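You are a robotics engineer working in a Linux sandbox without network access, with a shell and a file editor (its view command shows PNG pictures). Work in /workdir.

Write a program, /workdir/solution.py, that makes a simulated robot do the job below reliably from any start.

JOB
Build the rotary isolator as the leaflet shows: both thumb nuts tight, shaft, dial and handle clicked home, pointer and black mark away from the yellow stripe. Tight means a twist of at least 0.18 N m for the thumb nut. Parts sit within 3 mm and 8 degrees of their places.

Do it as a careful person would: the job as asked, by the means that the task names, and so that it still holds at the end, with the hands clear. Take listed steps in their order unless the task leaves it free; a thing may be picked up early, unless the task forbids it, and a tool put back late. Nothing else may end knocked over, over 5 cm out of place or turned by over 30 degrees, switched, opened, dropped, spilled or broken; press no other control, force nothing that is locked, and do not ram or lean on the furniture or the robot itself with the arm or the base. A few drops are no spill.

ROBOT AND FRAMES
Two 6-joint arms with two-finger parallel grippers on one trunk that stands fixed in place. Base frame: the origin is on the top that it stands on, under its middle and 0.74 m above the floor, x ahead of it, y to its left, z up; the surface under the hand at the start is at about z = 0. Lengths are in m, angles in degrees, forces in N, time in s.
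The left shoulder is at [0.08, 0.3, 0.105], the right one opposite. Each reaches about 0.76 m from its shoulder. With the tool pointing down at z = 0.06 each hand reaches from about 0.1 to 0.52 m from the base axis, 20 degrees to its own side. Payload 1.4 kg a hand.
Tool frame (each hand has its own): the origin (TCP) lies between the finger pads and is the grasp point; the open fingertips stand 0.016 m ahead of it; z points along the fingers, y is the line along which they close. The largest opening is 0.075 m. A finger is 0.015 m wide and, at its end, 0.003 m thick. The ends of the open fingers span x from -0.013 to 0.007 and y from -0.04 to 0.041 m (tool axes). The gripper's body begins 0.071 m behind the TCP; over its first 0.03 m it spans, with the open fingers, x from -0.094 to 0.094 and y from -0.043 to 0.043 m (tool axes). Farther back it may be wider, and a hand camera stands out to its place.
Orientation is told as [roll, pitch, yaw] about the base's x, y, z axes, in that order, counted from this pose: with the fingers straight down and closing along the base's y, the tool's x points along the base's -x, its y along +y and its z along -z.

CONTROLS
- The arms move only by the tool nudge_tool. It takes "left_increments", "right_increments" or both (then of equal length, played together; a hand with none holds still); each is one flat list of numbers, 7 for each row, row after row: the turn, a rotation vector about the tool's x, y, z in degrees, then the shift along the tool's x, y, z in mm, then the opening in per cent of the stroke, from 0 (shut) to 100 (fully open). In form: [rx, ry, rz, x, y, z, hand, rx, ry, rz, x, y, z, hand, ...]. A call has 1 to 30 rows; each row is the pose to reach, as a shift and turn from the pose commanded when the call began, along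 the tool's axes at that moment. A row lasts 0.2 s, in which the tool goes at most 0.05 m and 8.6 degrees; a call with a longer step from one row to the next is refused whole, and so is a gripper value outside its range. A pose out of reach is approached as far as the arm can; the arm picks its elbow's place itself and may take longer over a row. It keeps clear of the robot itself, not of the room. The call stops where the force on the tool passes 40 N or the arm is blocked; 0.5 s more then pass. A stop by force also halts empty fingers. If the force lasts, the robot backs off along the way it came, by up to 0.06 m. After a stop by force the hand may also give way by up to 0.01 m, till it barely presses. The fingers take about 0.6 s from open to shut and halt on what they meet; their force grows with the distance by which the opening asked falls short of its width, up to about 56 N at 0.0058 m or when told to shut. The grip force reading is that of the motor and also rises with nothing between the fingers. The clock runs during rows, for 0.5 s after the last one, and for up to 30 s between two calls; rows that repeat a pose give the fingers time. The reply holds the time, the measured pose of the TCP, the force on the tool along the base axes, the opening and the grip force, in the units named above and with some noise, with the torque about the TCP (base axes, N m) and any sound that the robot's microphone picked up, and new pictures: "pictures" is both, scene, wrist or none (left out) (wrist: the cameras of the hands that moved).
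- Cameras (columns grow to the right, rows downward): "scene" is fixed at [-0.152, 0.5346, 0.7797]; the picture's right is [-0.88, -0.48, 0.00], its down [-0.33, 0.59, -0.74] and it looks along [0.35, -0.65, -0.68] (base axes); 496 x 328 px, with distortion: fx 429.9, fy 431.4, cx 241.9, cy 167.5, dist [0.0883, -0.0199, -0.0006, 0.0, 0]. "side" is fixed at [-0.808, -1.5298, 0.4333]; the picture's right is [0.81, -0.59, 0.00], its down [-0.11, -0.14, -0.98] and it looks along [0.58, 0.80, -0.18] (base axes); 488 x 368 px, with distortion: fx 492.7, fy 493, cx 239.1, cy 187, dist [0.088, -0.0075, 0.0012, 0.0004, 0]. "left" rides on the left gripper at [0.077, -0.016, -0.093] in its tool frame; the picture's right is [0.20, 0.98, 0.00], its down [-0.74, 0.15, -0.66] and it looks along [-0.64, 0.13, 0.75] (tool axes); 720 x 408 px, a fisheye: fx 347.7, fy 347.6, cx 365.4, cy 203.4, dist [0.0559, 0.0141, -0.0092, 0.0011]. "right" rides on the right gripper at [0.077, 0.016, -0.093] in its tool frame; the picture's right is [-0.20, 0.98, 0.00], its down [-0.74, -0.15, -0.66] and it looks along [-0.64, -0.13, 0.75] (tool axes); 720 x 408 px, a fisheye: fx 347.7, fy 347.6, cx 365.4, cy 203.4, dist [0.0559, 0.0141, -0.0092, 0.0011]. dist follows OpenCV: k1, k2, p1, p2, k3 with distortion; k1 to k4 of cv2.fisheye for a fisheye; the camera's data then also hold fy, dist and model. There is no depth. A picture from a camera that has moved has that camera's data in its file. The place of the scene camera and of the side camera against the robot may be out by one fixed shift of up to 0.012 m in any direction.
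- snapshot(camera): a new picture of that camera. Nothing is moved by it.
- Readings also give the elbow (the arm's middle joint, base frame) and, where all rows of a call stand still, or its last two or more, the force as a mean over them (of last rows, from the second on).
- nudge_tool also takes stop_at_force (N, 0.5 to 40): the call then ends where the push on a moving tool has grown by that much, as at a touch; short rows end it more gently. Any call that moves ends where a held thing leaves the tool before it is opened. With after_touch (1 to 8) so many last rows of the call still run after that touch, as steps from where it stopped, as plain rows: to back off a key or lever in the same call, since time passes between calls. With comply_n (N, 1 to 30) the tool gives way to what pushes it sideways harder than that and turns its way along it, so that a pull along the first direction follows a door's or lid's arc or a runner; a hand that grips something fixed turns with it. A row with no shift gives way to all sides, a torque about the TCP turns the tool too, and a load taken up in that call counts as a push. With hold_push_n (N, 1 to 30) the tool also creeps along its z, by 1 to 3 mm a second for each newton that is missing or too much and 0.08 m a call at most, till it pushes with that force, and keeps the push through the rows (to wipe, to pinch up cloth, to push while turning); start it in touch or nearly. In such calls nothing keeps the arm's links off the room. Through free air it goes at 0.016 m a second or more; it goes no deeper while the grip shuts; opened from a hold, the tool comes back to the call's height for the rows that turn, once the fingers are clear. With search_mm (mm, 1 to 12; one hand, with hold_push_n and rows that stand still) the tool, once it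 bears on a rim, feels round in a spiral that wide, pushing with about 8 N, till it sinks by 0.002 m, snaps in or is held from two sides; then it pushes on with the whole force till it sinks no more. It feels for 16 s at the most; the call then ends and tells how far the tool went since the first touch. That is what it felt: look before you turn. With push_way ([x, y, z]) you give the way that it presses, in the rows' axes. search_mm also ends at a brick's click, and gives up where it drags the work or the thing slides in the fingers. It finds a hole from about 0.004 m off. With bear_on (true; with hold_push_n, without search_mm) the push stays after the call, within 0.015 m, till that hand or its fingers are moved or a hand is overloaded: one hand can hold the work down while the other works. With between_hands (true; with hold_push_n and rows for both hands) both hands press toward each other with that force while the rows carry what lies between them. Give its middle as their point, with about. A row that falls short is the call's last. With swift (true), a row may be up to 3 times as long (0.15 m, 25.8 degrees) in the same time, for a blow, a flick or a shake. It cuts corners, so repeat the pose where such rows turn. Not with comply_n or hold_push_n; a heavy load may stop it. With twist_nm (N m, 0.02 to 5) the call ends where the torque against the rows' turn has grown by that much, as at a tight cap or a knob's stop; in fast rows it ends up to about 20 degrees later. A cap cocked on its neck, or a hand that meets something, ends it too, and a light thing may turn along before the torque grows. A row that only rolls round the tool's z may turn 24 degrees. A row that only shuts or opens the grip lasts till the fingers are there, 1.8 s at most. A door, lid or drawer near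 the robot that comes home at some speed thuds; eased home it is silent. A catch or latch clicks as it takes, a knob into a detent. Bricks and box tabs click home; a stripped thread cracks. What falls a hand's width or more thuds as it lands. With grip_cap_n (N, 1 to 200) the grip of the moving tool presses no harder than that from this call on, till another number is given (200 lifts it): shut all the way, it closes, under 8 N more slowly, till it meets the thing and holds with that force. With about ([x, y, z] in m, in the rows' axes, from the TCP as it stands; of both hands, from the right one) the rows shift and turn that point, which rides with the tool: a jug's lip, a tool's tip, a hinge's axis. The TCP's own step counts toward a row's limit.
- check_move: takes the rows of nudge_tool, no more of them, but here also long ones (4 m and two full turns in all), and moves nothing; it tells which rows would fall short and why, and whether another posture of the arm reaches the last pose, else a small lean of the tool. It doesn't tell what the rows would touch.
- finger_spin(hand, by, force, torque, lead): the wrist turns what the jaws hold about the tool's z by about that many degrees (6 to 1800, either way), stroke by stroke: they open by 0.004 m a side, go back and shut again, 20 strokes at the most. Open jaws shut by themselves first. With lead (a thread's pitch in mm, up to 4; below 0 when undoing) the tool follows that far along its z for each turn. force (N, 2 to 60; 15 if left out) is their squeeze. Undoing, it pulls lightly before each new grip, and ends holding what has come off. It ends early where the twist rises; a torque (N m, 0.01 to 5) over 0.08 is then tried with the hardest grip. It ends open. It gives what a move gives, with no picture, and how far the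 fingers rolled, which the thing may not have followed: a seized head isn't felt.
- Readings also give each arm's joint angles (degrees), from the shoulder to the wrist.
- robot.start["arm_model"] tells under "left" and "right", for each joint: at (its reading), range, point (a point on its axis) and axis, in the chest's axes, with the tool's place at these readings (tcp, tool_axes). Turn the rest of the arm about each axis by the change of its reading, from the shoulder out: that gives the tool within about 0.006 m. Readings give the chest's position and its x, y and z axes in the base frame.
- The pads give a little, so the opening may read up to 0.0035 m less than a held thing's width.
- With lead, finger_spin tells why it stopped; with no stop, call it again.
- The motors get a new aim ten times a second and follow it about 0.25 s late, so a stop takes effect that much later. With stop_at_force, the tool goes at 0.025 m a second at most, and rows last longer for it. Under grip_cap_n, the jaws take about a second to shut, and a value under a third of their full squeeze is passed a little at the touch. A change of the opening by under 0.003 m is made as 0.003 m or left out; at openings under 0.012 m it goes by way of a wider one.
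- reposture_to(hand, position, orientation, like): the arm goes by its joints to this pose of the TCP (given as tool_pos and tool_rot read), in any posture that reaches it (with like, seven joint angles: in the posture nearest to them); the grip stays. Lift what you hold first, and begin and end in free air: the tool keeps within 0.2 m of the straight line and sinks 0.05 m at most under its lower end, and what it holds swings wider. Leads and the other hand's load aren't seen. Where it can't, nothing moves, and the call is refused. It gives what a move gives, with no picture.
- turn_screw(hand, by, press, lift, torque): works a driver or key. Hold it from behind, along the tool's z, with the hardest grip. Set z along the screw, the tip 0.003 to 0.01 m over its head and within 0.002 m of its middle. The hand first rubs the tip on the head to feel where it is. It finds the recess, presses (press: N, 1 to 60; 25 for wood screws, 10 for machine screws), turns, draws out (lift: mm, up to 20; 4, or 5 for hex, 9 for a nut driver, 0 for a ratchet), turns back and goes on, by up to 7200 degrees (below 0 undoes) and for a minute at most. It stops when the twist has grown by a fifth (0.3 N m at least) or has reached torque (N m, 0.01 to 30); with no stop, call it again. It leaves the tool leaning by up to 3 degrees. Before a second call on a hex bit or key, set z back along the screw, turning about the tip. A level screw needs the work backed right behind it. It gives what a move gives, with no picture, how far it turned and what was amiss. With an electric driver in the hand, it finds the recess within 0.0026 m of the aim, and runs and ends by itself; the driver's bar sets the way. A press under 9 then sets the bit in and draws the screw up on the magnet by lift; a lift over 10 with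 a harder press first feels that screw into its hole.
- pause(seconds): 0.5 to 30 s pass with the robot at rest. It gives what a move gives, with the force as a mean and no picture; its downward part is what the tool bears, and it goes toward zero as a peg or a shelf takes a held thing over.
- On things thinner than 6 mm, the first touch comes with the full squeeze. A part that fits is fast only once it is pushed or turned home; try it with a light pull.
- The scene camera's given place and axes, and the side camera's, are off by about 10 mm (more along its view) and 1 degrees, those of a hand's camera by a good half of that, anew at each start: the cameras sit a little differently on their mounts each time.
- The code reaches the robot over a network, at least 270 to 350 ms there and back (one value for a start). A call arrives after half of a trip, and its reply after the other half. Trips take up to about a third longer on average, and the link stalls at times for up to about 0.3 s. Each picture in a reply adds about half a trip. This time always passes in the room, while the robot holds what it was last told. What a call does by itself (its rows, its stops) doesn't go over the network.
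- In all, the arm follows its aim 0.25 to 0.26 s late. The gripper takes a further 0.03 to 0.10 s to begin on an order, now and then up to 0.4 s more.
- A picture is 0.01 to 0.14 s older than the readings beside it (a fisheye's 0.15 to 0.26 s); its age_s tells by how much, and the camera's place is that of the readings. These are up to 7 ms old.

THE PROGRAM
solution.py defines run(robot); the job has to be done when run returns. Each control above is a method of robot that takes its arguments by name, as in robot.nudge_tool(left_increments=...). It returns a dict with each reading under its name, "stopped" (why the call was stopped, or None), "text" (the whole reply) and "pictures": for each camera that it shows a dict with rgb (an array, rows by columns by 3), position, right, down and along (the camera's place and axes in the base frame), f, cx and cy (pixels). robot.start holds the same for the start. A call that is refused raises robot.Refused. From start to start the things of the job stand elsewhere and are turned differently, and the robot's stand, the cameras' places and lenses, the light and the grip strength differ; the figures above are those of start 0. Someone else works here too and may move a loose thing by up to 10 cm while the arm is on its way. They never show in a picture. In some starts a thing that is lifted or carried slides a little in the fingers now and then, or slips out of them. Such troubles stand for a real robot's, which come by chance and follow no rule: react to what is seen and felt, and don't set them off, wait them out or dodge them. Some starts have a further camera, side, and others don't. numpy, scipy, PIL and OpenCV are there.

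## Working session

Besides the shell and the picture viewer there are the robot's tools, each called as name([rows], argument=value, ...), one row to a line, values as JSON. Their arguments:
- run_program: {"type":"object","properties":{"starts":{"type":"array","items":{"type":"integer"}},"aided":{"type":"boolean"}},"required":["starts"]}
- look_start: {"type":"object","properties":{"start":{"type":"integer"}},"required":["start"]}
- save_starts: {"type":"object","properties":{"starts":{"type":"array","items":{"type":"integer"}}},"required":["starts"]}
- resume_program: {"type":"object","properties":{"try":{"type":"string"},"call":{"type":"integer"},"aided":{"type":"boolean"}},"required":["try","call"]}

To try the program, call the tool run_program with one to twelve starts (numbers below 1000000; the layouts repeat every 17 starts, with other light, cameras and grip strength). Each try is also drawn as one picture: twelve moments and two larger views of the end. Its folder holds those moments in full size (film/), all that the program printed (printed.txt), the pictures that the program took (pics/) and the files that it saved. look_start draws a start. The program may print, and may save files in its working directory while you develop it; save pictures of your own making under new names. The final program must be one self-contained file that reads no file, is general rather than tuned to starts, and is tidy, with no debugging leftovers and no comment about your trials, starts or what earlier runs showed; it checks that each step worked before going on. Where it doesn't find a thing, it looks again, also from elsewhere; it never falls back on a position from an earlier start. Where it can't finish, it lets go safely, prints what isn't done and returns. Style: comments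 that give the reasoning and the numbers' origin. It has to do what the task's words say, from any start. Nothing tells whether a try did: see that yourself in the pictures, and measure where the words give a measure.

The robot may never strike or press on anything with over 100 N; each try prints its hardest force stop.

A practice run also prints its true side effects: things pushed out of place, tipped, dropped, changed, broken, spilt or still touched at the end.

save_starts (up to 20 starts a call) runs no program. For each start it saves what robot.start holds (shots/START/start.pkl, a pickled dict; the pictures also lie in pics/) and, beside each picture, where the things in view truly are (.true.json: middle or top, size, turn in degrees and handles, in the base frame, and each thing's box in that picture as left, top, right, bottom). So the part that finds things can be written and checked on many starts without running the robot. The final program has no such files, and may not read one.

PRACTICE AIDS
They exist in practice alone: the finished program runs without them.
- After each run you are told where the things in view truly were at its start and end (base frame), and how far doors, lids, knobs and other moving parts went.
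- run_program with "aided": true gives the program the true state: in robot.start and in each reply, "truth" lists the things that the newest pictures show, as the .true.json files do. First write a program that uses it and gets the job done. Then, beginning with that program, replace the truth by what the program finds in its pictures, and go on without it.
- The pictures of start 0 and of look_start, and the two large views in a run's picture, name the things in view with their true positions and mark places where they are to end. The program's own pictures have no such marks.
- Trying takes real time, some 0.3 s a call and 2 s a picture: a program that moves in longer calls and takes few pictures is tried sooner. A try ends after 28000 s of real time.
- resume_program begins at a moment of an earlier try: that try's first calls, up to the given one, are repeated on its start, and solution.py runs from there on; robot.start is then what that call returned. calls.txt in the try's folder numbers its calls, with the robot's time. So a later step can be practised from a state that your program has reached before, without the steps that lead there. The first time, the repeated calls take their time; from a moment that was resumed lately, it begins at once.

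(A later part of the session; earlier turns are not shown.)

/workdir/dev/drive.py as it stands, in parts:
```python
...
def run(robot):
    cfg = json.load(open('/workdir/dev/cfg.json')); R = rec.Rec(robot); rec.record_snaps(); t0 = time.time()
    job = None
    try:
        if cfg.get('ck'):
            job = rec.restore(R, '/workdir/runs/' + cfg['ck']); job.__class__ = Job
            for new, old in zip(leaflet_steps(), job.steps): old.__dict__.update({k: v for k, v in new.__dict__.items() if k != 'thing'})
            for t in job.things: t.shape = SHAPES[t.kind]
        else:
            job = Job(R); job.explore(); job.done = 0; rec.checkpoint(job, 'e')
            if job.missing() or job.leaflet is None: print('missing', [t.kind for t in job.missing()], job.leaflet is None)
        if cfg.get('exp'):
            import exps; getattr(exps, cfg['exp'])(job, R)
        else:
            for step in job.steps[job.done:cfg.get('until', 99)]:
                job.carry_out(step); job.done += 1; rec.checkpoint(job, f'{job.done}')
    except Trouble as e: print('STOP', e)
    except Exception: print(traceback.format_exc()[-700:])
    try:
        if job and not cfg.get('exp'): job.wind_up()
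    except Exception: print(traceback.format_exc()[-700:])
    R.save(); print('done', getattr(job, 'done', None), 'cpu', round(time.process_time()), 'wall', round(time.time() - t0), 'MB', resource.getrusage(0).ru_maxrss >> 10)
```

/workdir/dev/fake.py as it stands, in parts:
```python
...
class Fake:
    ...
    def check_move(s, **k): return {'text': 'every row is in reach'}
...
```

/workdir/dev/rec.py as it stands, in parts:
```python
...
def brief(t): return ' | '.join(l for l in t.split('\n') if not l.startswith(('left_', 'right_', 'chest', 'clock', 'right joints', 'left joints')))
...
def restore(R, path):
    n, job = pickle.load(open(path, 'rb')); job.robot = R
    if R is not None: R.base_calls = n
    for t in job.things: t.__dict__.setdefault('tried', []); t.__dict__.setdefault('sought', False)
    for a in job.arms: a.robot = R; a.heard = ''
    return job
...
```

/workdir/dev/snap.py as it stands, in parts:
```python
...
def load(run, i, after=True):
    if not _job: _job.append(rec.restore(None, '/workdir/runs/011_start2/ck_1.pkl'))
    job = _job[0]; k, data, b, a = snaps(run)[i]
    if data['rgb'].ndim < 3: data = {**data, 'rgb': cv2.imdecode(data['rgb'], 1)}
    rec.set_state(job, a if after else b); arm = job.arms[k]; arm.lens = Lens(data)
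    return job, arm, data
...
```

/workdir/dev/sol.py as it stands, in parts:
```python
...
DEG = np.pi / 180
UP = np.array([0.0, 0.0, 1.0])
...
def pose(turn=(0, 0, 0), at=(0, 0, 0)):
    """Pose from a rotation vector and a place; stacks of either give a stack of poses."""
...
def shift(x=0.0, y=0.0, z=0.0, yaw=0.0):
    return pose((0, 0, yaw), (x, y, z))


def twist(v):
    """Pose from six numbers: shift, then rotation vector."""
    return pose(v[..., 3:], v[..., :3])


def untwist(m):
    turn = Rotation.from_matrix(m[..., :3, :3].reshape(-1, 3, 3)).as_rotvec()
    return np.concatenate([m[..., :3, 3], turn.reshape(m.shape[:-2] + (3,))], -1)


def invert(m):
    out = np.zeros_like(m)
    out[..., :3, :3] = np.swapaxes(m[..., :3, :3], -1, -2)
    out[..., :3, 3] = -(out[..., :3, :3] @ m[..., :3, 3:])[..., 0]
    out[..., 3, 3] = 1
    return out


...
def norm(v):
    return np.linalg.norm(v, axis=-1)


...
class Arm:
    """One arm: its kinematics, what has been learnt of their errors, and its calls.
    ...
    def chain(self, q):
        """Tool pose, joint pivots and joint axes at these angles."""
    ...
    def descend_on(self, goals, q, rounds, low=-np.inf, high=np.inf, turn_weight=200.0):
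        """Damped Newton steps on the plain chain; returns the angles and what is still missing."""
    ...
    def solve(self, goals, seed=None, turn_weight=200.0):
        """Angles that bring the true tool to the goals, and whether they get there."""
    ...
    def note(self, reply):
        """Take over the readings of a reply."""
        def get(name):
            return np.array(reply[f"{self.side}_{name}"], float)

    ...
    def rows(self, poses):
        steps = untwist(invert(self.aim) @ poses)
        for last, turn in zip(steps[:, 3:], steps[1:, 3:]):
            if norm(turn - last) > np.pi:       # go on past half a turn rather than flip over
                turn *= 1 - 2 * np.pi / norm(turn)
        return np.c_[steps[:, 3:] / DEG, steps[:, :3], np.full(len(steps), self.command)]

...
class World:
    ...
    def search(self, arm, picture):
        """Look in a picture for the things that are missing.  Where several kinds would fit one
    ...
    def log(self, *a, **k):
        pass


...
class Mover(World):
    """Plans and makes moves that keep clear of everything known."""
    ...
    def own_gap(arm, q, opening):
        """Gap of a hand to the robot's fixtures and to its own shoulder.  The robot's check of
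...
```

```bash
cd /workdir/dev; for r in 30 31 33 40; do echo == $r; grep -E "^(stroke|back|tight|free|TROUBLE)" ../runs/028_start$r/dev.txt | awk '/^stroke/ && /torque|twist/ {print prev; print; n=2; next} n>0 {print; n--} /^(tight|free|TROUBLE)/ {print} {prev=$0}' | uniq | cut -c1-150; done
```

```text
== 30
TROUBLE  the bridge is no longer where it was seen
free  -300.0 175.0
TROUBLE  the fingers are not round the nut
free  -300.0 175.0
back  True [-38.27   0.01  68.79] [ 0.15 -0.87  1.08] [ 293.27 -186.26] -100.29
stroke  168.02 10.0 23.2 [-3.4 -0.5  0.2] [-0.09 -0.2  -0.16] d): the torque grew by
back  True [-38.25   0.04  68.64] [ 2.15  1.77 -1.45] [ 293.4  -184.97] -101.3
stroke  23.57 2.5 23.9 [1.4 1.  3.2] [ 0.01  0.08 -0.06] d): the torque grew by
tight  True [-38.27   0.1   68.38]
free  -70.0 105.0
back  True [37.85 -0.11 69.02] [-0.45 -0.56 -0.16] [ 294.25 -195.39] -110.63
stroke  39.89 10.0 24.6 [-3.2 -0.8 -0.1] [ 0.04 -0.16 -0.15] ): the torque grew by 
back  True [37.83 -0.11 69.01] [-1.65  0.17  0.42] [ 294.03 -196.14] -110.68
stroke  21.86 2.5 24.6 [-3.5 -1.1  0.6] [ 0.16 -0.14 -0.24] d): the torque grew by
tight  True [37.83 -0.11 68.86]
== 31
TROUBLE  the right arm was stopped: stopped in row 6 (right hand): the held thing left the tool; the commanded pose is now the measured one
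TROUBLE  the left arm was stopped: stopped in row 6 (left hand): the held thing left the tool; the commanded pose is now the measured one
free  -295.0 180.0
back  True [-38.1   -0.53  68.64] [ 1.44 -1.41 -0.81] [ 296.66 -146.02] -112.48
stroke  123.32 10.0 24.6 [-1.6  0.9  0.2] [-0.31  0.01 -0.21] d): the torque grew by
back  True [-38.11  -0.5   68.64] [ 1.62  1.95 -0.01] [ 296.61 -145.67] -112.56
stroke  18.75 2.5 23.8 [1.1 3.  4.4] [-0.02  0.04 -0.06] ): the torque grew by 
tight  True [-38.15  -0.42  68.26]
free  -70.0 85.0
back  True [38.21 -0.11 68.85] [-2.2   1.64 -0.49] [ 297.9  -150.81] -114.96
stroke  16.15 10.0 24.4 [-3.6  0.7  1.1] [-0.26 -0.09 -0.16] ): the torque grew by 
back  True [38.18 -0.12 68.87] [-0.79 -0.18  0.89] [ 297.83 -150.81] -114.98
stroke  21.32 2.5 24.6 [ 0.1 -0.3  2.9] [ 0.07 -0.15  0.01] d): the torque grew by
tight  True [38.19 -0.12 68.76]
== 33
TROUBLE  the black deck is no longer where it was seen
TROUBLE  the right arm was stopped: stopped in row 4 (right hand): the held thing left the tool; the commanded pose is now the measured one
free  -295.0 180.0
back  True [-38.    -0.12  68.94] [ 0.47 -1.18  0.4 ] [ 297.83 -138.81] -98.58
stroke  162.02 10.0 24.6 [-4.  -2.3  0.3] [ 0.17 -0.12 -0.14] d): the torque grew by
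back  True [-38.02  -0.09  68.71] [ 2.54  2.53 -0.14] [ 295.79 -136.5 ] -101.09
stroke  30.89 2.5 23.0 [1.  1.7 4. ] [ 0.06 -0.03 -0.03] d): the torque grew by
tight  True [-38.04  -0.01  68.61]
free  -70.0 95.0
TROUBLE  the fingers are not round the nut
free  -70.0 100.0
back  True [37.85 -0.12 68.91] [ 0.05 -1.16 -3.56] [ 294.25 -150.96] -102.94
stroke  96.97 10.0 24.8 [-2.7 -2.6  9.7] [ 0.03 -0.38 -0.13] d): the torque grew by
back  True [37.91 -0.14 68.64] [-0.02 -0.78  3.2 ] [ 294.67 -150.65] -102.94
stroke  20.86 2.5 24.8 [-1.9  0.1 -0.1] [-0.13  0.   -0.07] d): the torque grew by
tight  True [37.94 -0.23 66.25]
TROUBLE  the dial lies otherwise than it was thought to
TROUBLE  the handle can't be made out in the fingers
== 40
TROUBLE  the grey deck is no longer where it was seen
free  -300.0 175.0
back  True [-38.52   0.15  68.56] [-0.13  0.53 -1.17] [ 267.12 -198.78] -108.51
stroke  27.2 10.0 24.1 [1.6 4.9 4.4] [-0.31  0.06 -0.29] ): the torque grew by 
back  True [-38.53   0.19  68.77] [0.37 1.63 1.31] [ 267.13 -198.77] -108.81
stroke  15.1 2.5 23.8 [1.2 2.2 3.9] [-0.03  0.16 -0.02] ): the torque grew by 
tight  True [-38.58   0.26  68.53]
free  -65.0 105.0
back  True [37.65 -0.11 69.17] [ 4.05 -0.71 -0.66] [ 265.56 -200.07] -106.9
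stroke  26.15 10.0 24.6 [-0.7  2.1  1.7] [-0.33  0.33 -0.17] ): the torque grew by 
back  True [37.62 -0.12 69.12] [0.41 1.06 0.47] [ 265.81 -200.85] -106.85
stroke  28.37 2.5 23.2 [1.  0.1 2.4] [-0.26  0.09  0.04] d): the torque grew by
tight  True [37.63 -0.12 68.79]
TROUBLE  the fingers did not close on the dial as they should
TROUBLE  the dial is no longer where it was seen
TROUBLE  the dial does not click home
```

```bash
cd /workdir/dev; for r in 30 31 34 38 39 40; do echo == $r; grep -E "^(back|free)" ../runs/028_start$r/dev.txt | awk '/^free/{printf "\n%s %s: ", $2,$3} /^back/{printf "%.0f ", $NF}'; echo; done; grep -E "^(stroke|back|free|TROUBLE)" ../runs/028_start31/dev.txt | sed -n 3,22p | cut -c1-140
```

```text
== 30

-300.0 175.0: -90 -90 -95 
-300.0 175.0: -95 -95 -95 -98 -98 -99 -100 -100 -100 -101 
-70.0 105.0: -102 -102 -102 -102 -102 -102 -102 -102 -102 -102 -103 -103 -108 -107 -111 -111 -111 -111 -111 -111 -111 -111 
== 31

-295.0 180.0: -91 -95 -95 -95 -95 -97 -97 -104 -103 -110 -112 -112 -113 
-70.0 85.0: -114 -114 -114 -114 -114 -114 -114 -114 -114 -114 -114 -114 -114 -114 -114 -115 -115 -115 -115 -115 -115 -115 -115 -115 -115 -115 -115 
== 34

-295.0 180.0: -97 -97 -97 -97 -97 -99 -100 -99 -100 -100 -100 -100 -100 
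-65.0 120.0: -102 -102 -102 -102 -102 -102 -102 -101 -102 -102 -103 -103 -104 -103 -104 
-70.0 115.0: -104 -104 -104 -104 -104 
== 38

-295.0 180.0: -89 -92 -92 -95 -94 -95 -95 -95 -95 -95 -95 -95 -96 
-70.0 105.0: -95 -99 -99 -99 -99 -99 -99 -99 -99 -99 -99 -99 -99 -99 -99 -99 -99 -99 -99 -99 -99 
== 39

-295.0 180.0: -90 -90 -90 -91 -91 -91 -91 -91 -92 -91 -93 -93 -94 
-65.0 110.0: -93 -94 -94 -94 -93 -93 -93 -93 -93 -93 -95 -95 -95 -95 -95 -95 -95 -95 -95 -95 -95 
== 40

-300.0 175.0: -90 -92 -92 -94 -94 -96 -96 -100 -106 -105 -106 -106 -109 -109 
-65.0 105.0: -108 -108 -108 -108 -108 -108 -108 -108 -108 -108 -108 -108 -107 -108 -107 -107 -107 -107 -107 -107 -107 -107 -107 
free  -295.0 180.0
stroke  178.62 21.0 23.2 [ 3.  -1.   9.2] [ 0.11 -0.1   0.07] 
back  True [-38.05  -0.54  74.48] [-1.25 -0.45  1.58] [ 290.72 -155.74] -91.07
stroke  178.44 21.0 23.2 [1.5 0.1 2.1] [ 0.3  -0.35  0.04] 
back  True [-38.05  -0.54  73.86] [ 1.05  3.51 -1.53] [ 293.42 -152.68] -94.51
stroke  178.93 21.0 24.6 [ 2.1 -2.1 11.5] [ 0.41 -0.26  0.05] 
back  True [-38.06  -0.56  73.35] [-1.1   1.18  1.37] [ 292.96 -152.31] -94.58
stroke  177.72 21.0 23.2 [ 2.  -2.   5.2] [ 0.37 -0.28  0.1 ] 
back  True [-38.07  -0.57  72.93] [0.17 2.19 0.52] [ 293.47 -151.79] -94.62
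stroke  177.6 21.0 23.2 [ 1.2 -3.  10. ] [ 0.28 -0.26  0.09] 
back  True [-38.06  -0.59  72.29] [-1.88 -0.81  1.45] [ 294.01 -152.19] -94.81
stroke  178.15 21.0 24.1 [1.4 0.4 1.7] [ 0.16 -0.32  0.1 ] 
back  True [-38.06  -0.6   71.73] [ 0.72  0.72 -1.82] [ 294.67 -151.71] -97.08
stroke  178.25 21.0 24.1 [ 1.5 -3.  14. ] [ 0.23 -0.36  0.1 ] 
back  True [-38.06  -0.61  71.24] [-0.16 -0.55  1.99] [ 293.92 -150.81] -97.21
stroke  178.04 21.0 24.6 [-0.6 -0.6 -0.1] [ 0.19 -0.03  0.06] 
back  True [-38.07  -0.57  70.32] [-1.09  2.59 -2.58] [ 294.64 -149.83] -103.79
stroke  178.82 21.0 24.1 [ 2.7 -3.4 16.3] [ 0.28 -0.23  0.07] 
back  True [-38.09  -0.63  70.37] [-2.3   3.34  2.98] [ 295.93 -150.01] -103.29
stroke  177.26 21.0 23.5 [ 1.7  1.  -0.7] [ 0.33 -0.21  0.04] 
```

```bash
cd /workdir/dev; grep -l crack ../runs/028_*/dev.txt; grep -n -A60 "^STEP" ../runs/028_start36/dev.txt | grep -vE "^[0-9]+-  (cam|bridge|nut|.* deck|end plate|dial|handle) " | cut -c1-170 | head -70
```

```text
145:STEP  shaft 0
146-check  every row is in reach
147-check  every row is in reach
148-fetch  shaft ((0.0, 90, 0, 0, 0), np.float64(1.3))
149-check  every row is in reach
150-check  every row is in reach
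151-PIC 11 call 25
152-  base           r m=0.69 e=0.58 b=0.84 k=0.72 n=182 r=301 4.14 0.59
155-  shaft          r m=0.75 e=0.61 b=0.97 k=0.77 n=228 r=232 4.05 1.0
161-settle  2.58 [-0.74 -2.15  1.5   0.75 -0.39  0.02]
162-settle  1.05 [ 0.07 -0.97 -0.4   0.25 -0.37 -0.12]
163-PIC 12 call 28
164-  base           r m=0.65 e=0.58 b=0.79 k=0.61 n=140 r=289 0.69 0.45
167-  shaft          r m=0.71 e=0.57 b=0.93 k=0.74 n=229 r=217 2.96 1.0
172-settle  2.6 [ 0.37  1.81 -3.98 -0.66  0.02 -0.32]
173-settle  0.66 [-0.39 -0.53  0.02  0.03  0.09 -0.17]
174-shut  7.0 50.0
175-PIC 13 call 32
176-  shaft          r m=0.76 e=0.64 b=0.95 k=0.76 n=104 r=156 2.45 0.49
177-  base           r m=0.70 e=0.65 b=0.84 k=0.64 n=129 r=290 13.24 0.41
184-held  [ -0.51   0.08  47.45 127.43 126.99  -0.1 ]
185-check  every row is in reach
186-PIC 14 call 34
187-  shaft          r m=0.29 e=0.23 b=0.38 k=0.31 n=120 r=155 1.4 0.45
188-  base           r m=0.78 e=0.67 b=0.83 k=0.98 n=224 r=248 5.44 0.78
195-  shaft          r m=0.52 e=0.35 b=0.75 k=0.60 n=160 r=161 18.63 0.45
196-held  [ -0.52   0.07  47.45 127.42 126.99  -0.08]
197-TROUBLE  the shaft can't be made out in the fingers
198:STEP  shaft 1
199-PIC 15 call 35
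200-  shaft          r m=0.51 e=0.33 b=0.76 k=0.61 n=162 r=161 18.45 0.45
201-  base           r m=0.78 e=0.67 b=0.83 k=0.98 n=222 r=242 7.07 0.78
208-  shaft          r m=0.78 e=0.74 b=0.90 k=0.72 n=138 r=176 29.65 0.45
209-held  [  -0.19    0.28   69.62 -125.71 -127.21    2.65]
210-TROUBLE  the right arm is at the end of its reach
211:STEP  shaft 2
212-TROUBLE  no hand can get at the shaft
213:STEP  shaft 3
214-TROUBLE  no hand can get at the shaft
215:STEP  shaft 4
216-TROUBLE  no hand can get at the shaft
217:STEP  shaft 5
218-TROUBLE  no hand can get at the shaft
```

```bash
cd /workdir/dev; python snap.py 028_start36 13,14,15 160,60,560,408 1.2
```

```text
16
```

View /workdir/v/a.png

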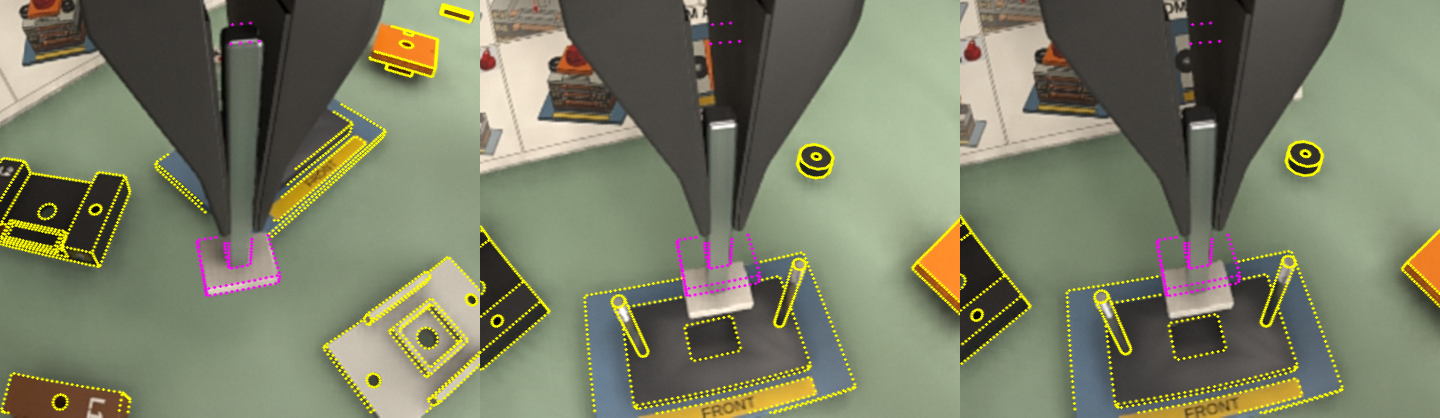

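```bash
cd /workdir/dev; cat > t24.py <<'EOF'
import sys, re, glob, numpy as np
from sol import *
for f in sorted(glob.glob(f'/workdir/runs/{sys.argv[1]}*/dev.txt')):
    last = None; kind = pic = None
    for l in open(f):
        if l.startswith('STEP'): kind = l[5:].strip()
        if l.startswith('PIC'): pic = l.split()[1]
        if l.startswith('shut'): last = None
        if l.startswith('held'):
            v = np.array(l[l.index('[') + 1:l.index(']')].split(), float); m = twist(v / [1, 1, 1, 57.3, 57.3, 57.3])
            if last is not None:
                d = untwist(m @ invert(last)); d[:3] = m[:3, 3] - last[:3, 3]
                if norm(d[:3]) > 1.3 or norm(d[3:]) > 3 * DEG: print(f.split('/')[-2], kind, 'pic', pic, (d * [1, 1, 1, 57.3, 57.3, 57.3]).round(1))
            last = m
        if l.startswith('TROUBLE') and re.search('left the tool|fingers$|slipped', l): print(f.split('/')[-2], kind, 'pic', pic, l[8:70].strip())
EOF
python t24.py 028; grep -n -A400 "^STEP  handle 0" ../runs/028_start33/dev.txt | grep -vE "^[0-9]+-  (cam|bridge|nut|.* deck|end plate|dial|base|shaft) " | cut -c1-170 | head -40
```

```text
028_start31 black deck 0 pic 45 the right arm was stopped: stopped in row 6 (right hand): the
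028_start31 grey deck 0 pic 71 the left arm was stopped: stopped in row 6 (left hand): the h
028_start31 grey deck 1 pic 81 [ 0.   0.3  2.2  0.1 -3.   0.2]
028_start33 bridge 0 pic 64 the right arm was stopped: stopped in row 4 (right hand): the
028_start33 handle 0 pic 169 the handle can't be made out in the fingers
028_start33 handle 1 pic 171 the handle can't be made out in the fingers
028_start33 handle 2 pic 172 the handle can't be made out in the fingers
028_start33 handle 3 pic 173 the handle can't be made out in the fingers
028_start33 handle 4 pic 174 the handle can't be made out in the fingers
028_start33 handle 5 pic 175 the handle can't be made out in the fingers
028_start34 brown deck 0 pic 27 [  3.    0.4   7.3   0.1 -14.8   0.4]
028_start34 cam 0 pic 63 the right arm was stopped: stopped in row 6 (right hand): the
028_start36 shaft 0 pic 14 the shaft can't be made out in the fingers
028_start36 shaft 1 pic 15 [ 0.3  0.2 22.2 -0.3  2.1  0.9]
028_start46 brown deck 1 pic 26 [ 1.2 -0.2 -2.1  0.6  1.7 -0. ]
1731:STEP  handle 0
1732-check  every row is in reach
1733-check  every row is in reach
1734-fetch  handle ((0.0, 270, 10, 0, 0), np.float64(1.6))
1735-check  every row is in reach
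1736-PIC 165 call 565
1738-  handle         r m=0.77 e=0.63 b=0.92 k=0.90 n=240 r=178 3.73 1.0
1740-settle  2.41 [-0.44  2.3  -2.02  0.12  0.2   1.12]
1741-settle  0.58 [ 0.61 -0.33  0.11 -0.11 -0.38  0.23]
1742-PIC 166 call 568
1744-  handle         r m=0.79 e=0.63 b=0.94 k=0.98 n=237 r=160 1.33 0.99
1747-settle  1.29 [-0.96 -0.68  0.13  0.24 -0.21 -0.26]
1748-settle  1.25 [-1.09 -0.47 -0.24 -0.11 -0.42  0.02]
1749-settle  1.09 [-0.69 -0.7   0.49  0.08 -0.12  0.03]
1750-settle  0.32 [ 0.34 -0.01  0.33  0.02 -0.12 -0.36]
1751-shut  12.1 54.5
1752-PIC 167 call 574
1753-  handle         r m=0.66 e=0.63 b=0.89 k=0.37 n=173 r=142 1.48 0.72
1758-held  [   3.76   -0.34   31.54  121.93 -122.43  -11.11]
1759-check  every row is in reach
1760-PIC 168 call 576
1761-  handle         r m=0.57 e=0.59 b=0.84 k=0.11 n=173 r=141 0.23 0.72
1767-held  [   3.82   -0.33   31.5   121.84 -122.42  -11.19]
1768-at  [ 0.29  0.05 21.77 -0.18 -0.38 -0.04]
1769-settle  1.14 [-1.    0.55 -1.01 -0.09 -0.03  0.07]
1770-settle  1.01 [ 0.21  0.87 -0.09 -0.13 -0.23 -0.23]
1771-PIC 169 call 580
1772-  handle         r m=0.55 e=0.56 b=0.83 k=0.11 n=173 r=141 0.21 0.72
1778-  handle         r m=0.55 e=0.56 b=0.83 k=0.11 n=173 r=141 0.03 0.72
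1779-held  [   3.82   -0.33   31.5   121.84 -122.42  -11.19]
1780-TROUBLE  the handle can't be made out in the fingers
1781-STEP  handle 1
1782-PIC 170 call 582
1783-  handle         r m=0.57 e=0.61 b=0.84 k=0.08 n=173 r=141 0.32 0.72
1788-held  [   4.26   -0.18   31.36  120.5  -121.06  -12.97]
1789-at  [ 1.75 -3.74 20.69 -1.36 -0.49  0.85]
1790-settle  1.5 [-0.07 -1.38 -1.74 -0.15 -0.15  0.03]
1791-settle  0.94 [-0.67  0.44  0.55  0.03 -0.04 -0.07]
1792-PIC 171 call 586
1793-  handle         r m=0.54 e=0.59 b=0.78 k=0.07 n=173 r=141 0.32 0.72
```

```bash
cd /workdir/dev; grep -n -A400 "^STEP  black deck 0" ../runs/028_start37/dev.txt | grep -vE "^[0-9]+-(check|  (cam|bridge|nut|(grey|brown) deck|end plate|dial|base|shaft|handle)) " | cut -c1-150 | head -70
```

```text
655:STEP  black deck 0
657-PIC 49 call 186
661-  new nut        r m=0.50 e=0.19 b=0.86 k=0.69 n=122 r=352 0.0 [  40. -400.    0.]
662-  new nut        r m=0.48 e=0.26 b=0.77 k=0.61 n=122 r=339 0.0 [  79. -400.    0.]
663-  new nut        r m=0.74 e=0.89 b=0.64 k=0.51 n=122 r=329 1.16 [ 337. -658.    0.]
664-  new nut        r m=0.47 e=0.33 b=0.67 k=0.53 n=122 r=429 0.0 [  55. -265.    0.]
665-  new nut        r m=0.60 e=0.35 b=0.93 k=0.75 n=122 r=376 0.0 [  85. -331.    0.]
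666-  new nut        r m=0.49 e=0.25 b=0.80 k=0.64 n=122 r=402 0.0 [  28. -301.    0.]
667-fetch  black deck
668-move  black deck left (37, 180, 10, 0, 0) 3.8 [217. -37.] -15.48
669-PIC 50 call 188
670-  fingers        l m=0.65 e=0.77 b=0.58 k=0.46 n=216 r=135
671-  black deck     l m=0.55 e=0.30 b=0.94 k=0.60 n=424 r=200 6.73 0.79
672-  black deck     l m=0.55 e=0.30 b=0.94 k=0.60 n=424 r=207 3.63 0.79
673-TROUBLE  the black deck is no longer where it was seen
674-STEP  black deck 1
675-PIC 51 call 189
676-  new black deck l m=0.90 e=0.87 b=0.95 k=0.91 n=377 r=369 1.33 [442. 113.   0.]
677-  new black deck l m=0.45 e=0.28 b=0.87 k=0.22 n=386 r=498 0.0 [640. 377.   0.]
678-fetch  black deck
679-move  black deck left (37, 180, 20, 0, 0) 3.86 [253. -70.] -77.93
680-PIC 52 call 190
681-  black deck     l m=0.71 e=0.56 b=0.94 k=0.76 n=353 r=159 4.66 0.75
682-TROUBLE  the black deck lies otherwise than it was thought to
683-STEP  black deck 2
684-fetch  black deck
685-move  black deck left (37, 180, 30, 0, 0) 4.79 [331.  71.] -15.3
686-PIC 53 call 191
687-  black deck     l m=0.73 e=0.63 b=0.94 k=0.66 n=342 r=151 2.66 0.9
688-TROUBLE  the black deck lies otherwise than it was thought to
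689-STEP  black deck 3
690-fetch  black deck
691-move  black deck left (37, 180, 10, 0, 0) 6.37 [202.   8.] -28.58
692-PIC 54 call 192
693-  black deck     l m=0.37 e=0.27 b=0.64 k=0.21 n=258 r=166 21.78 0.7
694-  black deck     l m=0.74 e=0.55 b=0.99 k=0.84 n=204 r=170 40.98 0.7
695-TROUBLE  the black deck lies otherwise than it was thought to
696-STEP  black deck 4
697-fetch  black deck
698-move  black deck left (37, 180, 20, 0, 0) 6.48 [193. -25.] -126.68
699-PIC 55 call 193
700-  black deck     l m=0.20 e=0.09 b=0.37 k=0.20 n=355 r=159 16.69 0.82
701-  black deck     l m=0.30 e=0.14 b=0.65 k=0.20 n=371 r=174 35.8 0.82
702-TROUBLE  the black deck is no longer where it was seen
703-STEP  black deck 5
704-PIC 56 call 194
705-  new black deck l m=0.77 e=0.75 b=0.85 k=0.70 n=466 r=345 1.2 [460.  86.   0.]
706-  new black deck l m=0.42 e=0.22 b=0.92 k=0.20 n=365 r=528 0.0 [646. 293.   0.]
707-fetch  black deck
708-move  black deck left (37, 180, 45, 0, 0) 7.31 [256. -52.] -56.25
709-PIC 57 call 195
710-  black deck     l m=0.61 e=0.46 b=0.83 k=0.67 n=393 r=154 20.16 1.0
711-TROUBLE  the black deck lies otherwise than it was thought to
```

```bash
cd /workdir/dev; python snap.py 028_start37 50,51,52,53,54,55 0,0,720,408 0.68; grep -E "fingers|^PIC" ../runs/028_start37/dev.txt | head -16 | cut -c1-90; grep -c "deck  *l m" ../runs/028_start37/dev.txt
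```

```text
58
PIC 0 call 0
  fingers        r m=0.65 e=0.82 b=0.52 k=0.42 n=216 r=109
PIC 1 call 0
  fingers        l m=0.82 e=0.85 b=0.86 k=0.69 n=216 r=135
PIC 2 call 3
  fingers        r m=0.83 e=0.86 b=0.86 k=0.69 n=216 r=109
PIC 3 call 5
PIC 4 call 8
PIC 5 call 10
PIC 6 call 12
PIC 7 call 14
PIC 8 call 15
PIC 9 call 16
PIC 10 call 19
PIC 11 call 21
PIC 12 call 25
13
```

View /workdir/v/a.png

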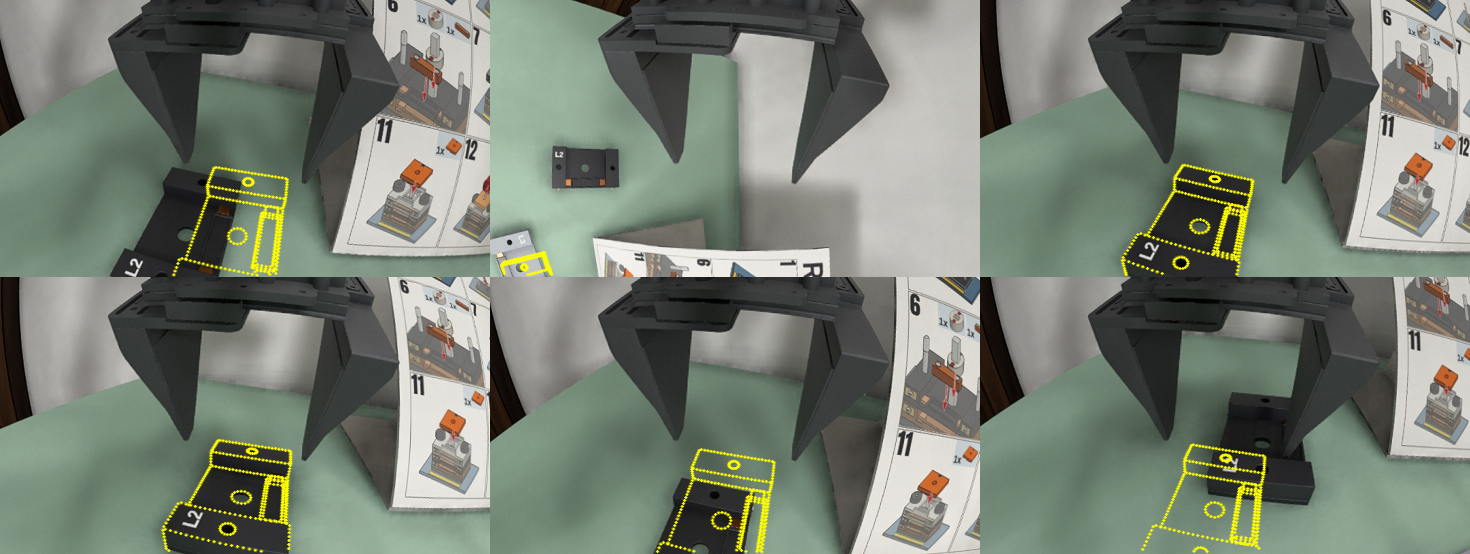

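```bash
cd /workdir/dev; cat > lg2.sh <<'EOF'
#!/bin/bash
# lg2.sh RUN "from-regex" kinds-regex [lines]: the log from a line on, with the fits of these kinds only
grep -n -m1 -A3000 "$2" /workdir/runs/$1/dev.txt | sed -E 's/^[0-9]+[-:]//' | awk -v k="^  (new )?($3) " '/^check/ {next} /^  / && $0 !~ k {next} {print}' | uniq | cut -c1-${5:-140} | head -${4:-50}
EOF
bash lg2.sh 028_start32 "^STEP  cam 0" "cam" 32;  bash lg2.sh 028_start32 "^STEP  bridge 0" "bridge" 50; grep -E "^shut" -A1 ../runs/028_*/dev.txt | grep -B1 TROUBLE
```

```text
STEP  cam 0
PIC 31 call 104
  new cam        r m=0.49 e=0.33 b=0.96 k=0.20 n=152 r=482 0.0 [-11. -34.   0.]
  new cam        r m=0.76 e=0.88 b=0.63 k=0.65 n=150 r=335 1.18 [ 112. -172.    0.]
  new cam        r m=0.49 e=0.30 b=0.98 k=0.23 n=137 r=358 0.0 [  52. -334.    0.]
  new cam        r m=0.42 e=0.30 b=0.73 k=0.28 n=152 r=427 0.0 [ -50. -238.    0.]
  new cam        r m=0.47 e=0.32 b=0.91 k=0.20 n=150 r=488 0.0 [-8.  2.  0.]
  new cam        r m=0.35 e=0.22 b=0.59 k=0.32 n=150 r=356 0.0 [  40. -220.    0.]
fetch  cam
move  cam right (0.0, 180, -10, 0, 0) 5.69 [ 232. -286.] -118.94
PIC 32 call 136
  cam            r m=0.89 e=0.86 b=0.93 k=0.90 n=150 r=165 4.79 1.0
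  cam            r m=0.67 e=0.68 b=0.89 k=0.31 n=152 r=393 0.97 1.0
settle  1.45 [ 0.73  1.17 -0.76 -0.33  0.06  0.15]
PIC 33 call 138
  cam            r m=0.89 e=0.82 b=0.96 k=0.96 n=148 r=150 4.37 1.0
  cam            r m=0.67 e=0.68 b=0.90 k=0.30 n=152 r=389 0.89 1.0
settle  5.47 [  0.45   0.06 -12.83  -0.37  -0.14   0.43]
settle  5.44 [  0.29   0.01 -12.66  -0.37  -0.14   0.43]
settle  5.41 [  0.38  -0.03 -12.64  -0.37  -0.15   0.43]
settle  5.36 [  0.51   0.02 -12.62  -0.37  -0.15   0.43]
shut  0.0 42.4
TROUBLE  the fingers did not close on the cam as they should
STEP  cam 1
fetch  cam
move  cam right (0.0, 90, -10, 0, 0) 5.02 [ 265. -280.] 49.32
PIC 34 call 177
  cam            r m=0.87 e=0.84 b=0.91 k=0.87 n=148 r=163 5.87 1.0
  cam            r m=0.64 e=0.68 b=0.78 k=0.34 n=152 r=384 3.71 1.0
settle  2.41 [ 1.1  -1.9  -0.    0.84  0.11  0.17]
settle  1.13 [-0.21  1.02 -0.37 -0.16 -0.08  0.26]
PIC 35 call 180
STEP  bridge 0
fetch  bridge
move  bridge right (11, 0, -25, 20, -12) 21.67 [ 253. -295.] 160.63
PIC 46 call 228
  bridge         r m=0.83 e=0.76 b=0.86 k=0.98 n=146 r=222 4.48 1.0
  bridge         r m=0.80 e=0.64 b=0.98 k=0.95 n=146 r=173 0.58 1.0
settle  13.2 [ -0.77   3.18 -22.04  -0.33  -0.11   0.37]
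settle  12.62 [ -0.92   3.36 -20.71  -0.53  -0.02   0.37]
PIC 47 call 231
  bridge         r m=0.83 e=0.76 b=0.86 k=0.98 n=146 r=220 1.98 1.0
  bridge         r m=0.79 e=0.60 b=0.98 k=0.95 n=146 r=172 1.09 1.0
settle  18.83 [ -0.79   3.85 -32.15  -0.47   0.02   0.35]
shut  0.0 42.7
TROUBLE  the fingers did not close on the bridge as they should
STEP  bridge 1
fetch  bridge
TROUBLE  no hand can get at the bridge
STEP  bridge 2
fetch  bridge
TROUBLE  no hand can get at the bridge
STEP  bridge 3
fetch  bridge
TROUBLE  no hand can get at the bridge
STEP  bridge 4
fetch  bridge
TROUBLE  no hand can get at the bridge
STEP  bridge 5
fetch  bridge
TROUBLE  no hand can get at the bridge
../runs/028_start32/dev.txt:shut  0.0 42.4
../runs/028_start32/dev.txt-TROUBLE  the fingers did not close on the cam as they should
--
../runs/028_start32/dev.txt:shut  0.0 42.7
../runs/028_start32/dev.txt-TROUBLE  the fingers did not close on the bridge as they should
--
../runs/028_start35/dev.txt:shut  0.0 34.5
../runs/028_start35/dev.txt-TROUBLE  the fingers did not close on the black deck as they should
--
../runs/028_start35/dev.txt:shut  0.0 38.8
../runs/028_start35/dev.txt-TROUBLE  the fingers did not close on the black deck as they should
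--
../runs/028_start35/dev.txt:shut  0.0 38.3
../runs/028_start35/dev.txt-TROUBLE  the fingers did not close on the black deck as they should
--
../runs/028_start37/dev.txt:shut  0.0 44.4
../runs/028_start37/dev.txt-TROUBLE  the fingers did not close on the bridge as they should
--
../runs/028_start40/dev.txt:shut  0.0 41.3
../runs/028_start40/dev.txt-TROUBLE  the fingers did not close on the dial as they should
```

```bash
cd /workdir/dev; cat t23.py; python - <<'EOF'
import pickle, rec
L = pickle.load(open('/workdir/runs/028_start32/log.pkl','rb'))
for i in list(range(130,143))+list(range(222,240)):
    n,kw,o = L[i]; print(i,n, len(kw.get('right_increments',[]))//7, o.get('right_tool_pos'), o.get('right_joint angles'), rec.brief(o['text'])[:260])
EOF
```

```text
import pickle, sys, rec, numpy as np
L = pickle.load(open(f'/workdir/runs/{sys.argv[1]}/log.pkl','rb'))
a,b = int(sys.argv[2]), int(sys.argv[3])
for i,(n,k,o) in enumerate(L):
    if a<=i<b:
        inc = np.array(k.get('right_increments', k.get('left_increments', [0]*7))).reshape(-1,7)
        print(i, n, len(inc), inc[-1].round(1), {x:v for x,v in k.items() if 'incr' not in x}, o.get('clock'), np.round(o.get('right_joint angles',0),1), np.round(np.array(o.get('right_tool_pos',0))*1000,1), o.get('right_width'), o.get('right_contact_force'), rec.brief(o['text'])[:230])
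130 check_move 0 None None left hand would fall short: row 17 (row 17: the arm would meet the robot's body; short by 0.037 m and 4.0 degrees; no clear posture reaches the last pose from here)
131 check_move 0 None None left hand would fall short: row 17 (row 17: the arm would meet the robot's body; short by 0.046 m and 7.0 degrees; no clear posture reaches the last pose from here)
132 check_move 0 None None left hand would fall short: row 20 (row 20: the arm would meet the robot's body; short by 0.026 m and 4.0 degrees; no clear posture reaches the last pose from here)
133 check_move 0 None None left hand would fall short: row 17 (row 17: the arm would meet the robot's body; short by 0.067 m and 12.0 degrees; no clear posture reaches the last pose from here)
134 check_move 0 None None left hand would fall short: row 17 (row 17: the arm would meet the robot's body; short by 0.031 m and 3.0 degrees; no clear posture reaches the last pose from here)
135 check_move 22 None None every row is in reach
136 nudge_tool 25 [0.1193, -0.1677, 0.0563] [65.4, -5.7, 0.0, 128.6, 67.5, 89.3, -0.9] 
137 nudge_tool 4 [0.116, -0.1739, 0.037] [66.3, -4.6, 0.0, 132.7, 63.2, 90.0, -1.2] 
138 nudge_tool 3 [0.1161, -0.1737, 0.0368] [66.3, -4.6, 0.0, 132.8, 63.1, 90.0, -1.2] 
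139 nudge_tool 4 [0.1164, -0.174, 0.0356] [66.3, -4.5, 0.0, 133.1, 62.8, 90.0, -1.2] right hand out of reach, approached as far as the arm can: row 2 (row 2: the arm would meet the robot's body; short by 0.007 m and 0.0 degrees)
140 nudge_tool 3 [0.1165, -0.1739, 0.0354] [66.3, -4.5, 0.0, 133.1, 62.7, 90.0, -1.2] right hand out of reach, approached as far as the arm can: row 1 (row 1: the arm would meet the robot's body; short by 0.006 m and 0.0 degrees)
141 nudge_tool 3 [0.1165, -0.174, 0.0354] [66.3, -4.5, 0.0, 133.1, 62.7, 90.0, -1.2] right hand out of reach, approached as far as the arm can: row 1 (row 1: the arm would meet the robot's body; short by 0.006 m and 0.0 degrees)
142 nudge_tool 3 [0.1164, -0.1741, 0.0354] [66.3, -4.5, 0.0, 133.1, 62.7, 90.0, -1.2] right hand out of reach, approached as far as the arm can: row 1 (row 1: the arm would meet the robot's body; short by 0.006 m and 0.0 degrees)
222 check_move 28 None None right hand would fall short: row 28 (row 28: the arm would meet the robot's body; short by 0.02 m and 3.0 degrees; no clear posture reaches the last pose from here; it does with the tool turned by [11.0, 25.0, 13.0] degrees about the base axes)
223 check_move 28 None None every row is in reach
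224 check_move 28 None None every row is in reach
225 check_move 27 None None every row is in reach
226 check_move 26 None None every row is in reach
227 check_move 23 None None every row is in reach
228 nudge_tool 27 [0.143, -0.3628, 0.0519] [-64.8, -4.4, 0.0, 136.0, 72.2, 79.9, 26.2] 
229 nudge_tool 4 [0.143, -0.3628, 0.0519] [-64.8, -4.4, 0.0, 136.0, 72.2, 79.9, 26.2] right hand out of reach, approached as far as the arm can: row 1 (row 1: the arm would meet the robot's body; short by 0.007 m and 0.0 degrees)
230 nudge_tool 5 [0.1432, -0.3624, 0.0506] [-64.8, -4.4, 0.0, 136.3, 71.8, 79.8, 26.2] right hand out of reach, approached as far as the arm can: row 1 (row 1: the arm would meet the robot's body; short by 0.004 m and 0.0 degrees)
231 nudge_tool 3 [0.1436, -0.3623, 0.0505] [-64.7, -4.4, 0.0, 136.3, 71.8, 79.7, 26.2] 
232 nudge_tool 7 [0.1436, -0.3623, 0.0505] [-64.7, -4.3, 0.0, 136.3, 71.8, 79.7, 26.2] right hand out of reach, approached as far as the arm can: row 1 (row 1: the arm would meet the robot's body; short by 0.005 m and 0.0 degrees)
233 nudge_tool 6 [0.1436, -0.3623, 0.0505] [-64.7, -4.3, 0.0, 136.3, 71.8, 79.7, 26.2] right hand out of reach, approached as far as the arm can: row 1 (row 1: the arm would meet the robot's body; short by 0.007 m and 0.0 degrees)
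234 nudge_tool 6 [0.1436, -0.3623, 0.0505] [-64.7, -4.3, 0.0, 136.3, 71.8, 79.7, 26.2] right hand out of reach, approached as far as the arm can: row 1 (row 1: the arm would meet the robot's body; short by 0.007 m and 0.0 degrees)
235 nudge_tool 6 [0.1436, -0.3623, 0.0505] [-64.7, -4.3, 0.0, 136.3, 71.8, 79.7, 26.2] right hand out of reach, approached as far as the arm can: row 1 (row 1: the arm would meet the robot's body; short by 0.006 m and 0.0 degrees)
236 nudge_tool 6 [0.1427, -0.3624, 0.0504] [-64.9, -4.4, 0.0, 136.4, 71.8, 79.8, 25.9] 
237 nudge_tool 5 [0.1435, -0.3621, 0.0505] [-64.6, -4.6, 0.0, 136.4, 71.7, 79.7, 26.0] 
238 nudge_tool 1 [0.1432, -0.3621, 0.0501] [-64.8, -4.6, 0.0, 136.5, 71.6, 79.7, 26.0] right hand out of reach, approached as far as the arm can: row 1 (row 1: the arm would meet the robot's body; short by 0.005 m and 1.0 degrees)
239 check_move 21 None None right hand would fall short: row 20, 21 (row 20: the arm would meet the robot's body; short by 0.023 m and 3.0 degrees; no clear posture reaches the last pose from here)
```

```bash
cd /workdir/dev; cat > t25.py <<'EOF'
import pickle, rec, sys
from sol import *
run = sys.argv[1]; L = pickle.load(open(f'/workdir/runs/{run}/log.pkl','rb'))
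job = rec.restore(None, f'/workdir/runs/{run}/ck_e.pkl')
for i in map(int, sys.argv[2:]):
    n, kw, o = L[i]; side = 'right' if 'right_increments' in kw else 'left'; arm = job.arms[side == 'left']
    j = i - 1
    while f'{side}_tool_pos' not in L[j][2]: j -= 1
    arm.note(L[j][2]); rows = np.array(kw[side + '_increments']).reshape(-1, 7)
    P = arm.read @ pose(rows[:, :3] * DEG, rows[:, 3:6]); q = arm.q; Q = []
    for p in P: q = arm.descend_on(p, q, 12)[0]; Q.append(q)
    Q = np.array(Q); print(i, n, rec.brief(o['text'])[:150])
    for k in range(max(0, len(Q) - 2), len(Q)): print('   ', k + 1, P[k, :3, 3].round(1), (Q[k] / DEG).round(1), rows[k, 6], job.own_gap(arm, Q[k:k + 1], 75).round(1))
EOF
python t25.py 028_start32 223 224 225 226 227 228 229 136 139; grep -n "^check" ../runs/028_start32/dev.txt | grep -c "another"; cat ../runs/028_*/dev.txt | grep "^check" | sed -E 's/[0-9.-]+/N/g' | sed -E 's/(N, )+N/N/' | cut -c1-220 | sort | uniq -c | sort -rn | head
```

```text
223 check_move every row is in reach
    27 [ 155.3 -378.9   32.1] [-61.8   0.3 135.1  65.9  80.8  27.1] 30.8 [15.6]
    28 [ 140.3 -348.8   21.4] [-63.2  -2.8 142.8  63.9  79.7  27.1] 30.8 [1.5]
224 check_move every row is in reach
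    27 [ 153.5 -387.5   55.8] [-63.2  -0.9 130.2  72.2  81.3  25.5] 30.8 [33.4]
    28 [ 139.9 -359.9   46.6] [-64.8  -4.1 137.3  71.   80.3  25.5] 30.8 [18.8]
225 check_move every row is in reach
    26 [ 159.5 -359.8   38.9] [-40.6 -23.2 142.9  61.9  91.4  31.8] 30.8 [25.]
    27 [ 139.2 -343.3   18. ] [-40.6 -28.5 150.6  59.7  91.6  31.8] 30.8 [4.2]
226 check_move every row is in reach
    25 [ 160.7 -360.4   66.6] [-40.5 -24.5 137.1  68.9  91.4  31.9] 30.8 [30.9]
    26 [ 139.3 -343.    45.5] [-40.5 -30.7 145.2  67.3  91.6  31.9] 30.8 [1.7]
227 check_move every row is in reach
    22 [ 153.3 -368.8   52.7] [-59.3  -3.  133.3  71.8  81.1  26.5] 30.8 [27.2]
    23 [ 139.9 -359.9   46.6] [-64.8  -4.1 137.3  71.   80.3  25.5] 30.8 [18.8]
228 nudge_tool 
    26 [ 139.9 -359.9   46.6] [-64.8  -4.1 137.3  71.   80.3  25.5] 100.0 [18.8]
    27 [ 139.9 -359.9   46.6] [-64.8  -4.1 137.3  71.   80.3  25.5] 100.0 [18.8]
229 nudge_tool right hand out of reach, approached as far as the arm can: row 1 (row 1: the arm would meet the robot's body; short by 0.007 m and 0.0 degrees)
    3 [ 140.2 -353.    32.1] [-64.   -3.8 140.7  66.9  79.9  26.5] 100.0 [9.8]
    4 [ 140.2 -353.    32.1] [-64.   -3.8 140.7  66.9  79.9  26.5] 100.0 [9.8]
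136 nudge_tool 
    24 [ 118.4 -171.3   52.1] [ 66.1  -5.5 129.8  66.9  90.1  -1.1] 56.0 [18.8]
    25 [ 118.4 -171.3   52.1] [ 66.1  -5.5 129.8  66.9  90.1  -1.1] 56.0 [18.8]
139 nudge_tool right hand out of reach, approached as far as the arm can: row 2 (row 2: the arm would meet the robot's body; short by 0.007 m and 0.0 degrees)
    3 [ 115.7 -175.2   23.8] [ 66.6  -3.4 135.   59.8  90.3  -1.3] 56.0 [11.3]
    4 [ 115.7 -175.2   23.8] [ 66.6  -3.4 135.   59.8  90.3  -1.3] 56.0 [11.3]
0
    467 check  every row is in reach
     95 check  right hand would fall short: row N (row N: the arm would meet the robot's body; short by N m and N degrees; no clear posture reaches the last pose from here; it does with the tool turned by [N
     41 check  right hand would fall short: row N (row N: the arm would meet the robot's body; short by N m and N degrees; no clear posture reaches the last pose from here)
     27 check  right hand would fall short: row N (row N: the arm would meet the other arm; short by N m and N degrees; no clear posture reaches the last pose from here)
     20 check  left hand would fall short: row N (row N: the arm would meet the robot's body; short by N m and N degrees; no clear posture reaches the last pose from here)
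     15 check  right hand would fall short: row N (row N: the arm would meet the robot's body; short by N m and N degrees; no clear posture reaches the last pose from here; it does with the tool turned b
     11 check  left hand would fall short: row N (row N: the arm would meet the other arm; short by N m and N degrees; no clear posture reaches the last pose from here)
      9 check  right hand would fall short: row N (row N: the arm would meet the other arm; short by N m and N degrees; no clear posture reaches the last pose from here; it does with the tool tur
      8 check  right hand would fall short: row N (row N: the arm would meet the robot's body; short by N m and N degrees; another posture of the arm reaches the last pose)
      7 check  right hand would fall short: row N (row N: the arm would meet the robot's body; short by N m and N degrees; no clear posture reaches the last pose from here; it does with the tool turn
```

```bash
cd /workdir/dev; cat > raw.py <<'EOF'
import pickle, re, time
from sol import *
def limits(robot):
    arms = [Arm(robot, 'right'), Arm(robot, 'left')]; arm = arms[0]; out = []
    rng = np.random.default_rng(int(time.time() * 1000) % 100000); t0 = time.time()
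    while len(out) < 700 and time.time() - t0 < 480:
        o = rng.choice([10, 25, 40, 55, 75]); z = rng.uniform(15, 75); lean = rng.uniform(-35, 45) * DEG
        mode = rng.choice(['in', 'down', 'pole'], p=[0.55, 0.25, 0.2])
        if mode == 'pole':
            b = rng.uniform(-110, 30) * DEG; c = np.zeros(3); r = np.arange(330, 20, -2.0)
        else:
            b = rng.uniform(-120, 150) * DEG; c = arm.shoulder; r = np.arange(260, 20, -2.0)
        u = np.array([np.cos(b), np.sin(b), 0])
        if mode == 'down':
            P = c + u * rng.uniform(70, 150) + np.outer(np.arange(160, 10, -2.0), UP)
        else: P = c + np.outer(r, u) + z * UP
        rad = P[-20] - arm.shoulder; head = np.arctan2(rad[1], rad[0]) + rng.uniform(-1, 1) * rng.choice([30, 110]) * DEG
        T = pose(at=P) @ shift(yaw=head) @ pose((np.pi, 0, 0)) @ pose((0, -lean, 0))
        q, ok = arm.solve(T)
        g = Mover.own_gap(arm, q, o); g[~ok] = np.nan
        inside = np.flatnonzero(g < 32)
        if not len(inside): continue
        i = max(inside[0] - 1, 0); q, T, ok = q[i:i + 27], T[i:i + 27], ok[i:i + 27]
        n = len(ok) if ok.all() else ok.argmin()
        if n < 8: continue
        q = q[:n]; via = [np.r_[np.clip(q[0, 0], -50 * DEG, 50 * DEG), arm.home[1:5], q[0, 5]], np.r_[q[0, 0], np.array([-5, 100, 60]) * DEG, q[0, 4:]]]
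        rows = arm.rows(arm.chain(np.vstack(via + [q]))[0]); rows[:, 6] = o / 0.75
        try: text = robot.check_move(right_increments=rows.round(3).ravel().tolist())['text']
        except robot.Refused as e: text = 'REFUSED ' + str(e)
        out.append((mode, o, q, text))
    pickle.dump((robot.start, out), open('limits.pkl', 'wb')); print(len(out))
EOF
python - <<'EOF'
s = open('/workdir/dev/drive.py').read()
s = s.replace("    job = None\n", "    job = None\n    if cfg.get('raw'):\n        import raw; return getattr(raw, cfg['raw'])(robot)\n")
open('/workdir/dev/drive.py', 'w').write(s)
EOF
echo '{"raw":"limits"}' > cfg.json; grep -n "def rows" -A8 sol.py | head -3
```

```text
456:    def rows(self, poses):
457-        steps = untwist(invert(self.aim) @ poses)
458-        for last, turn in zip(steps[:, 3:], steps[1:, 3:]):
```

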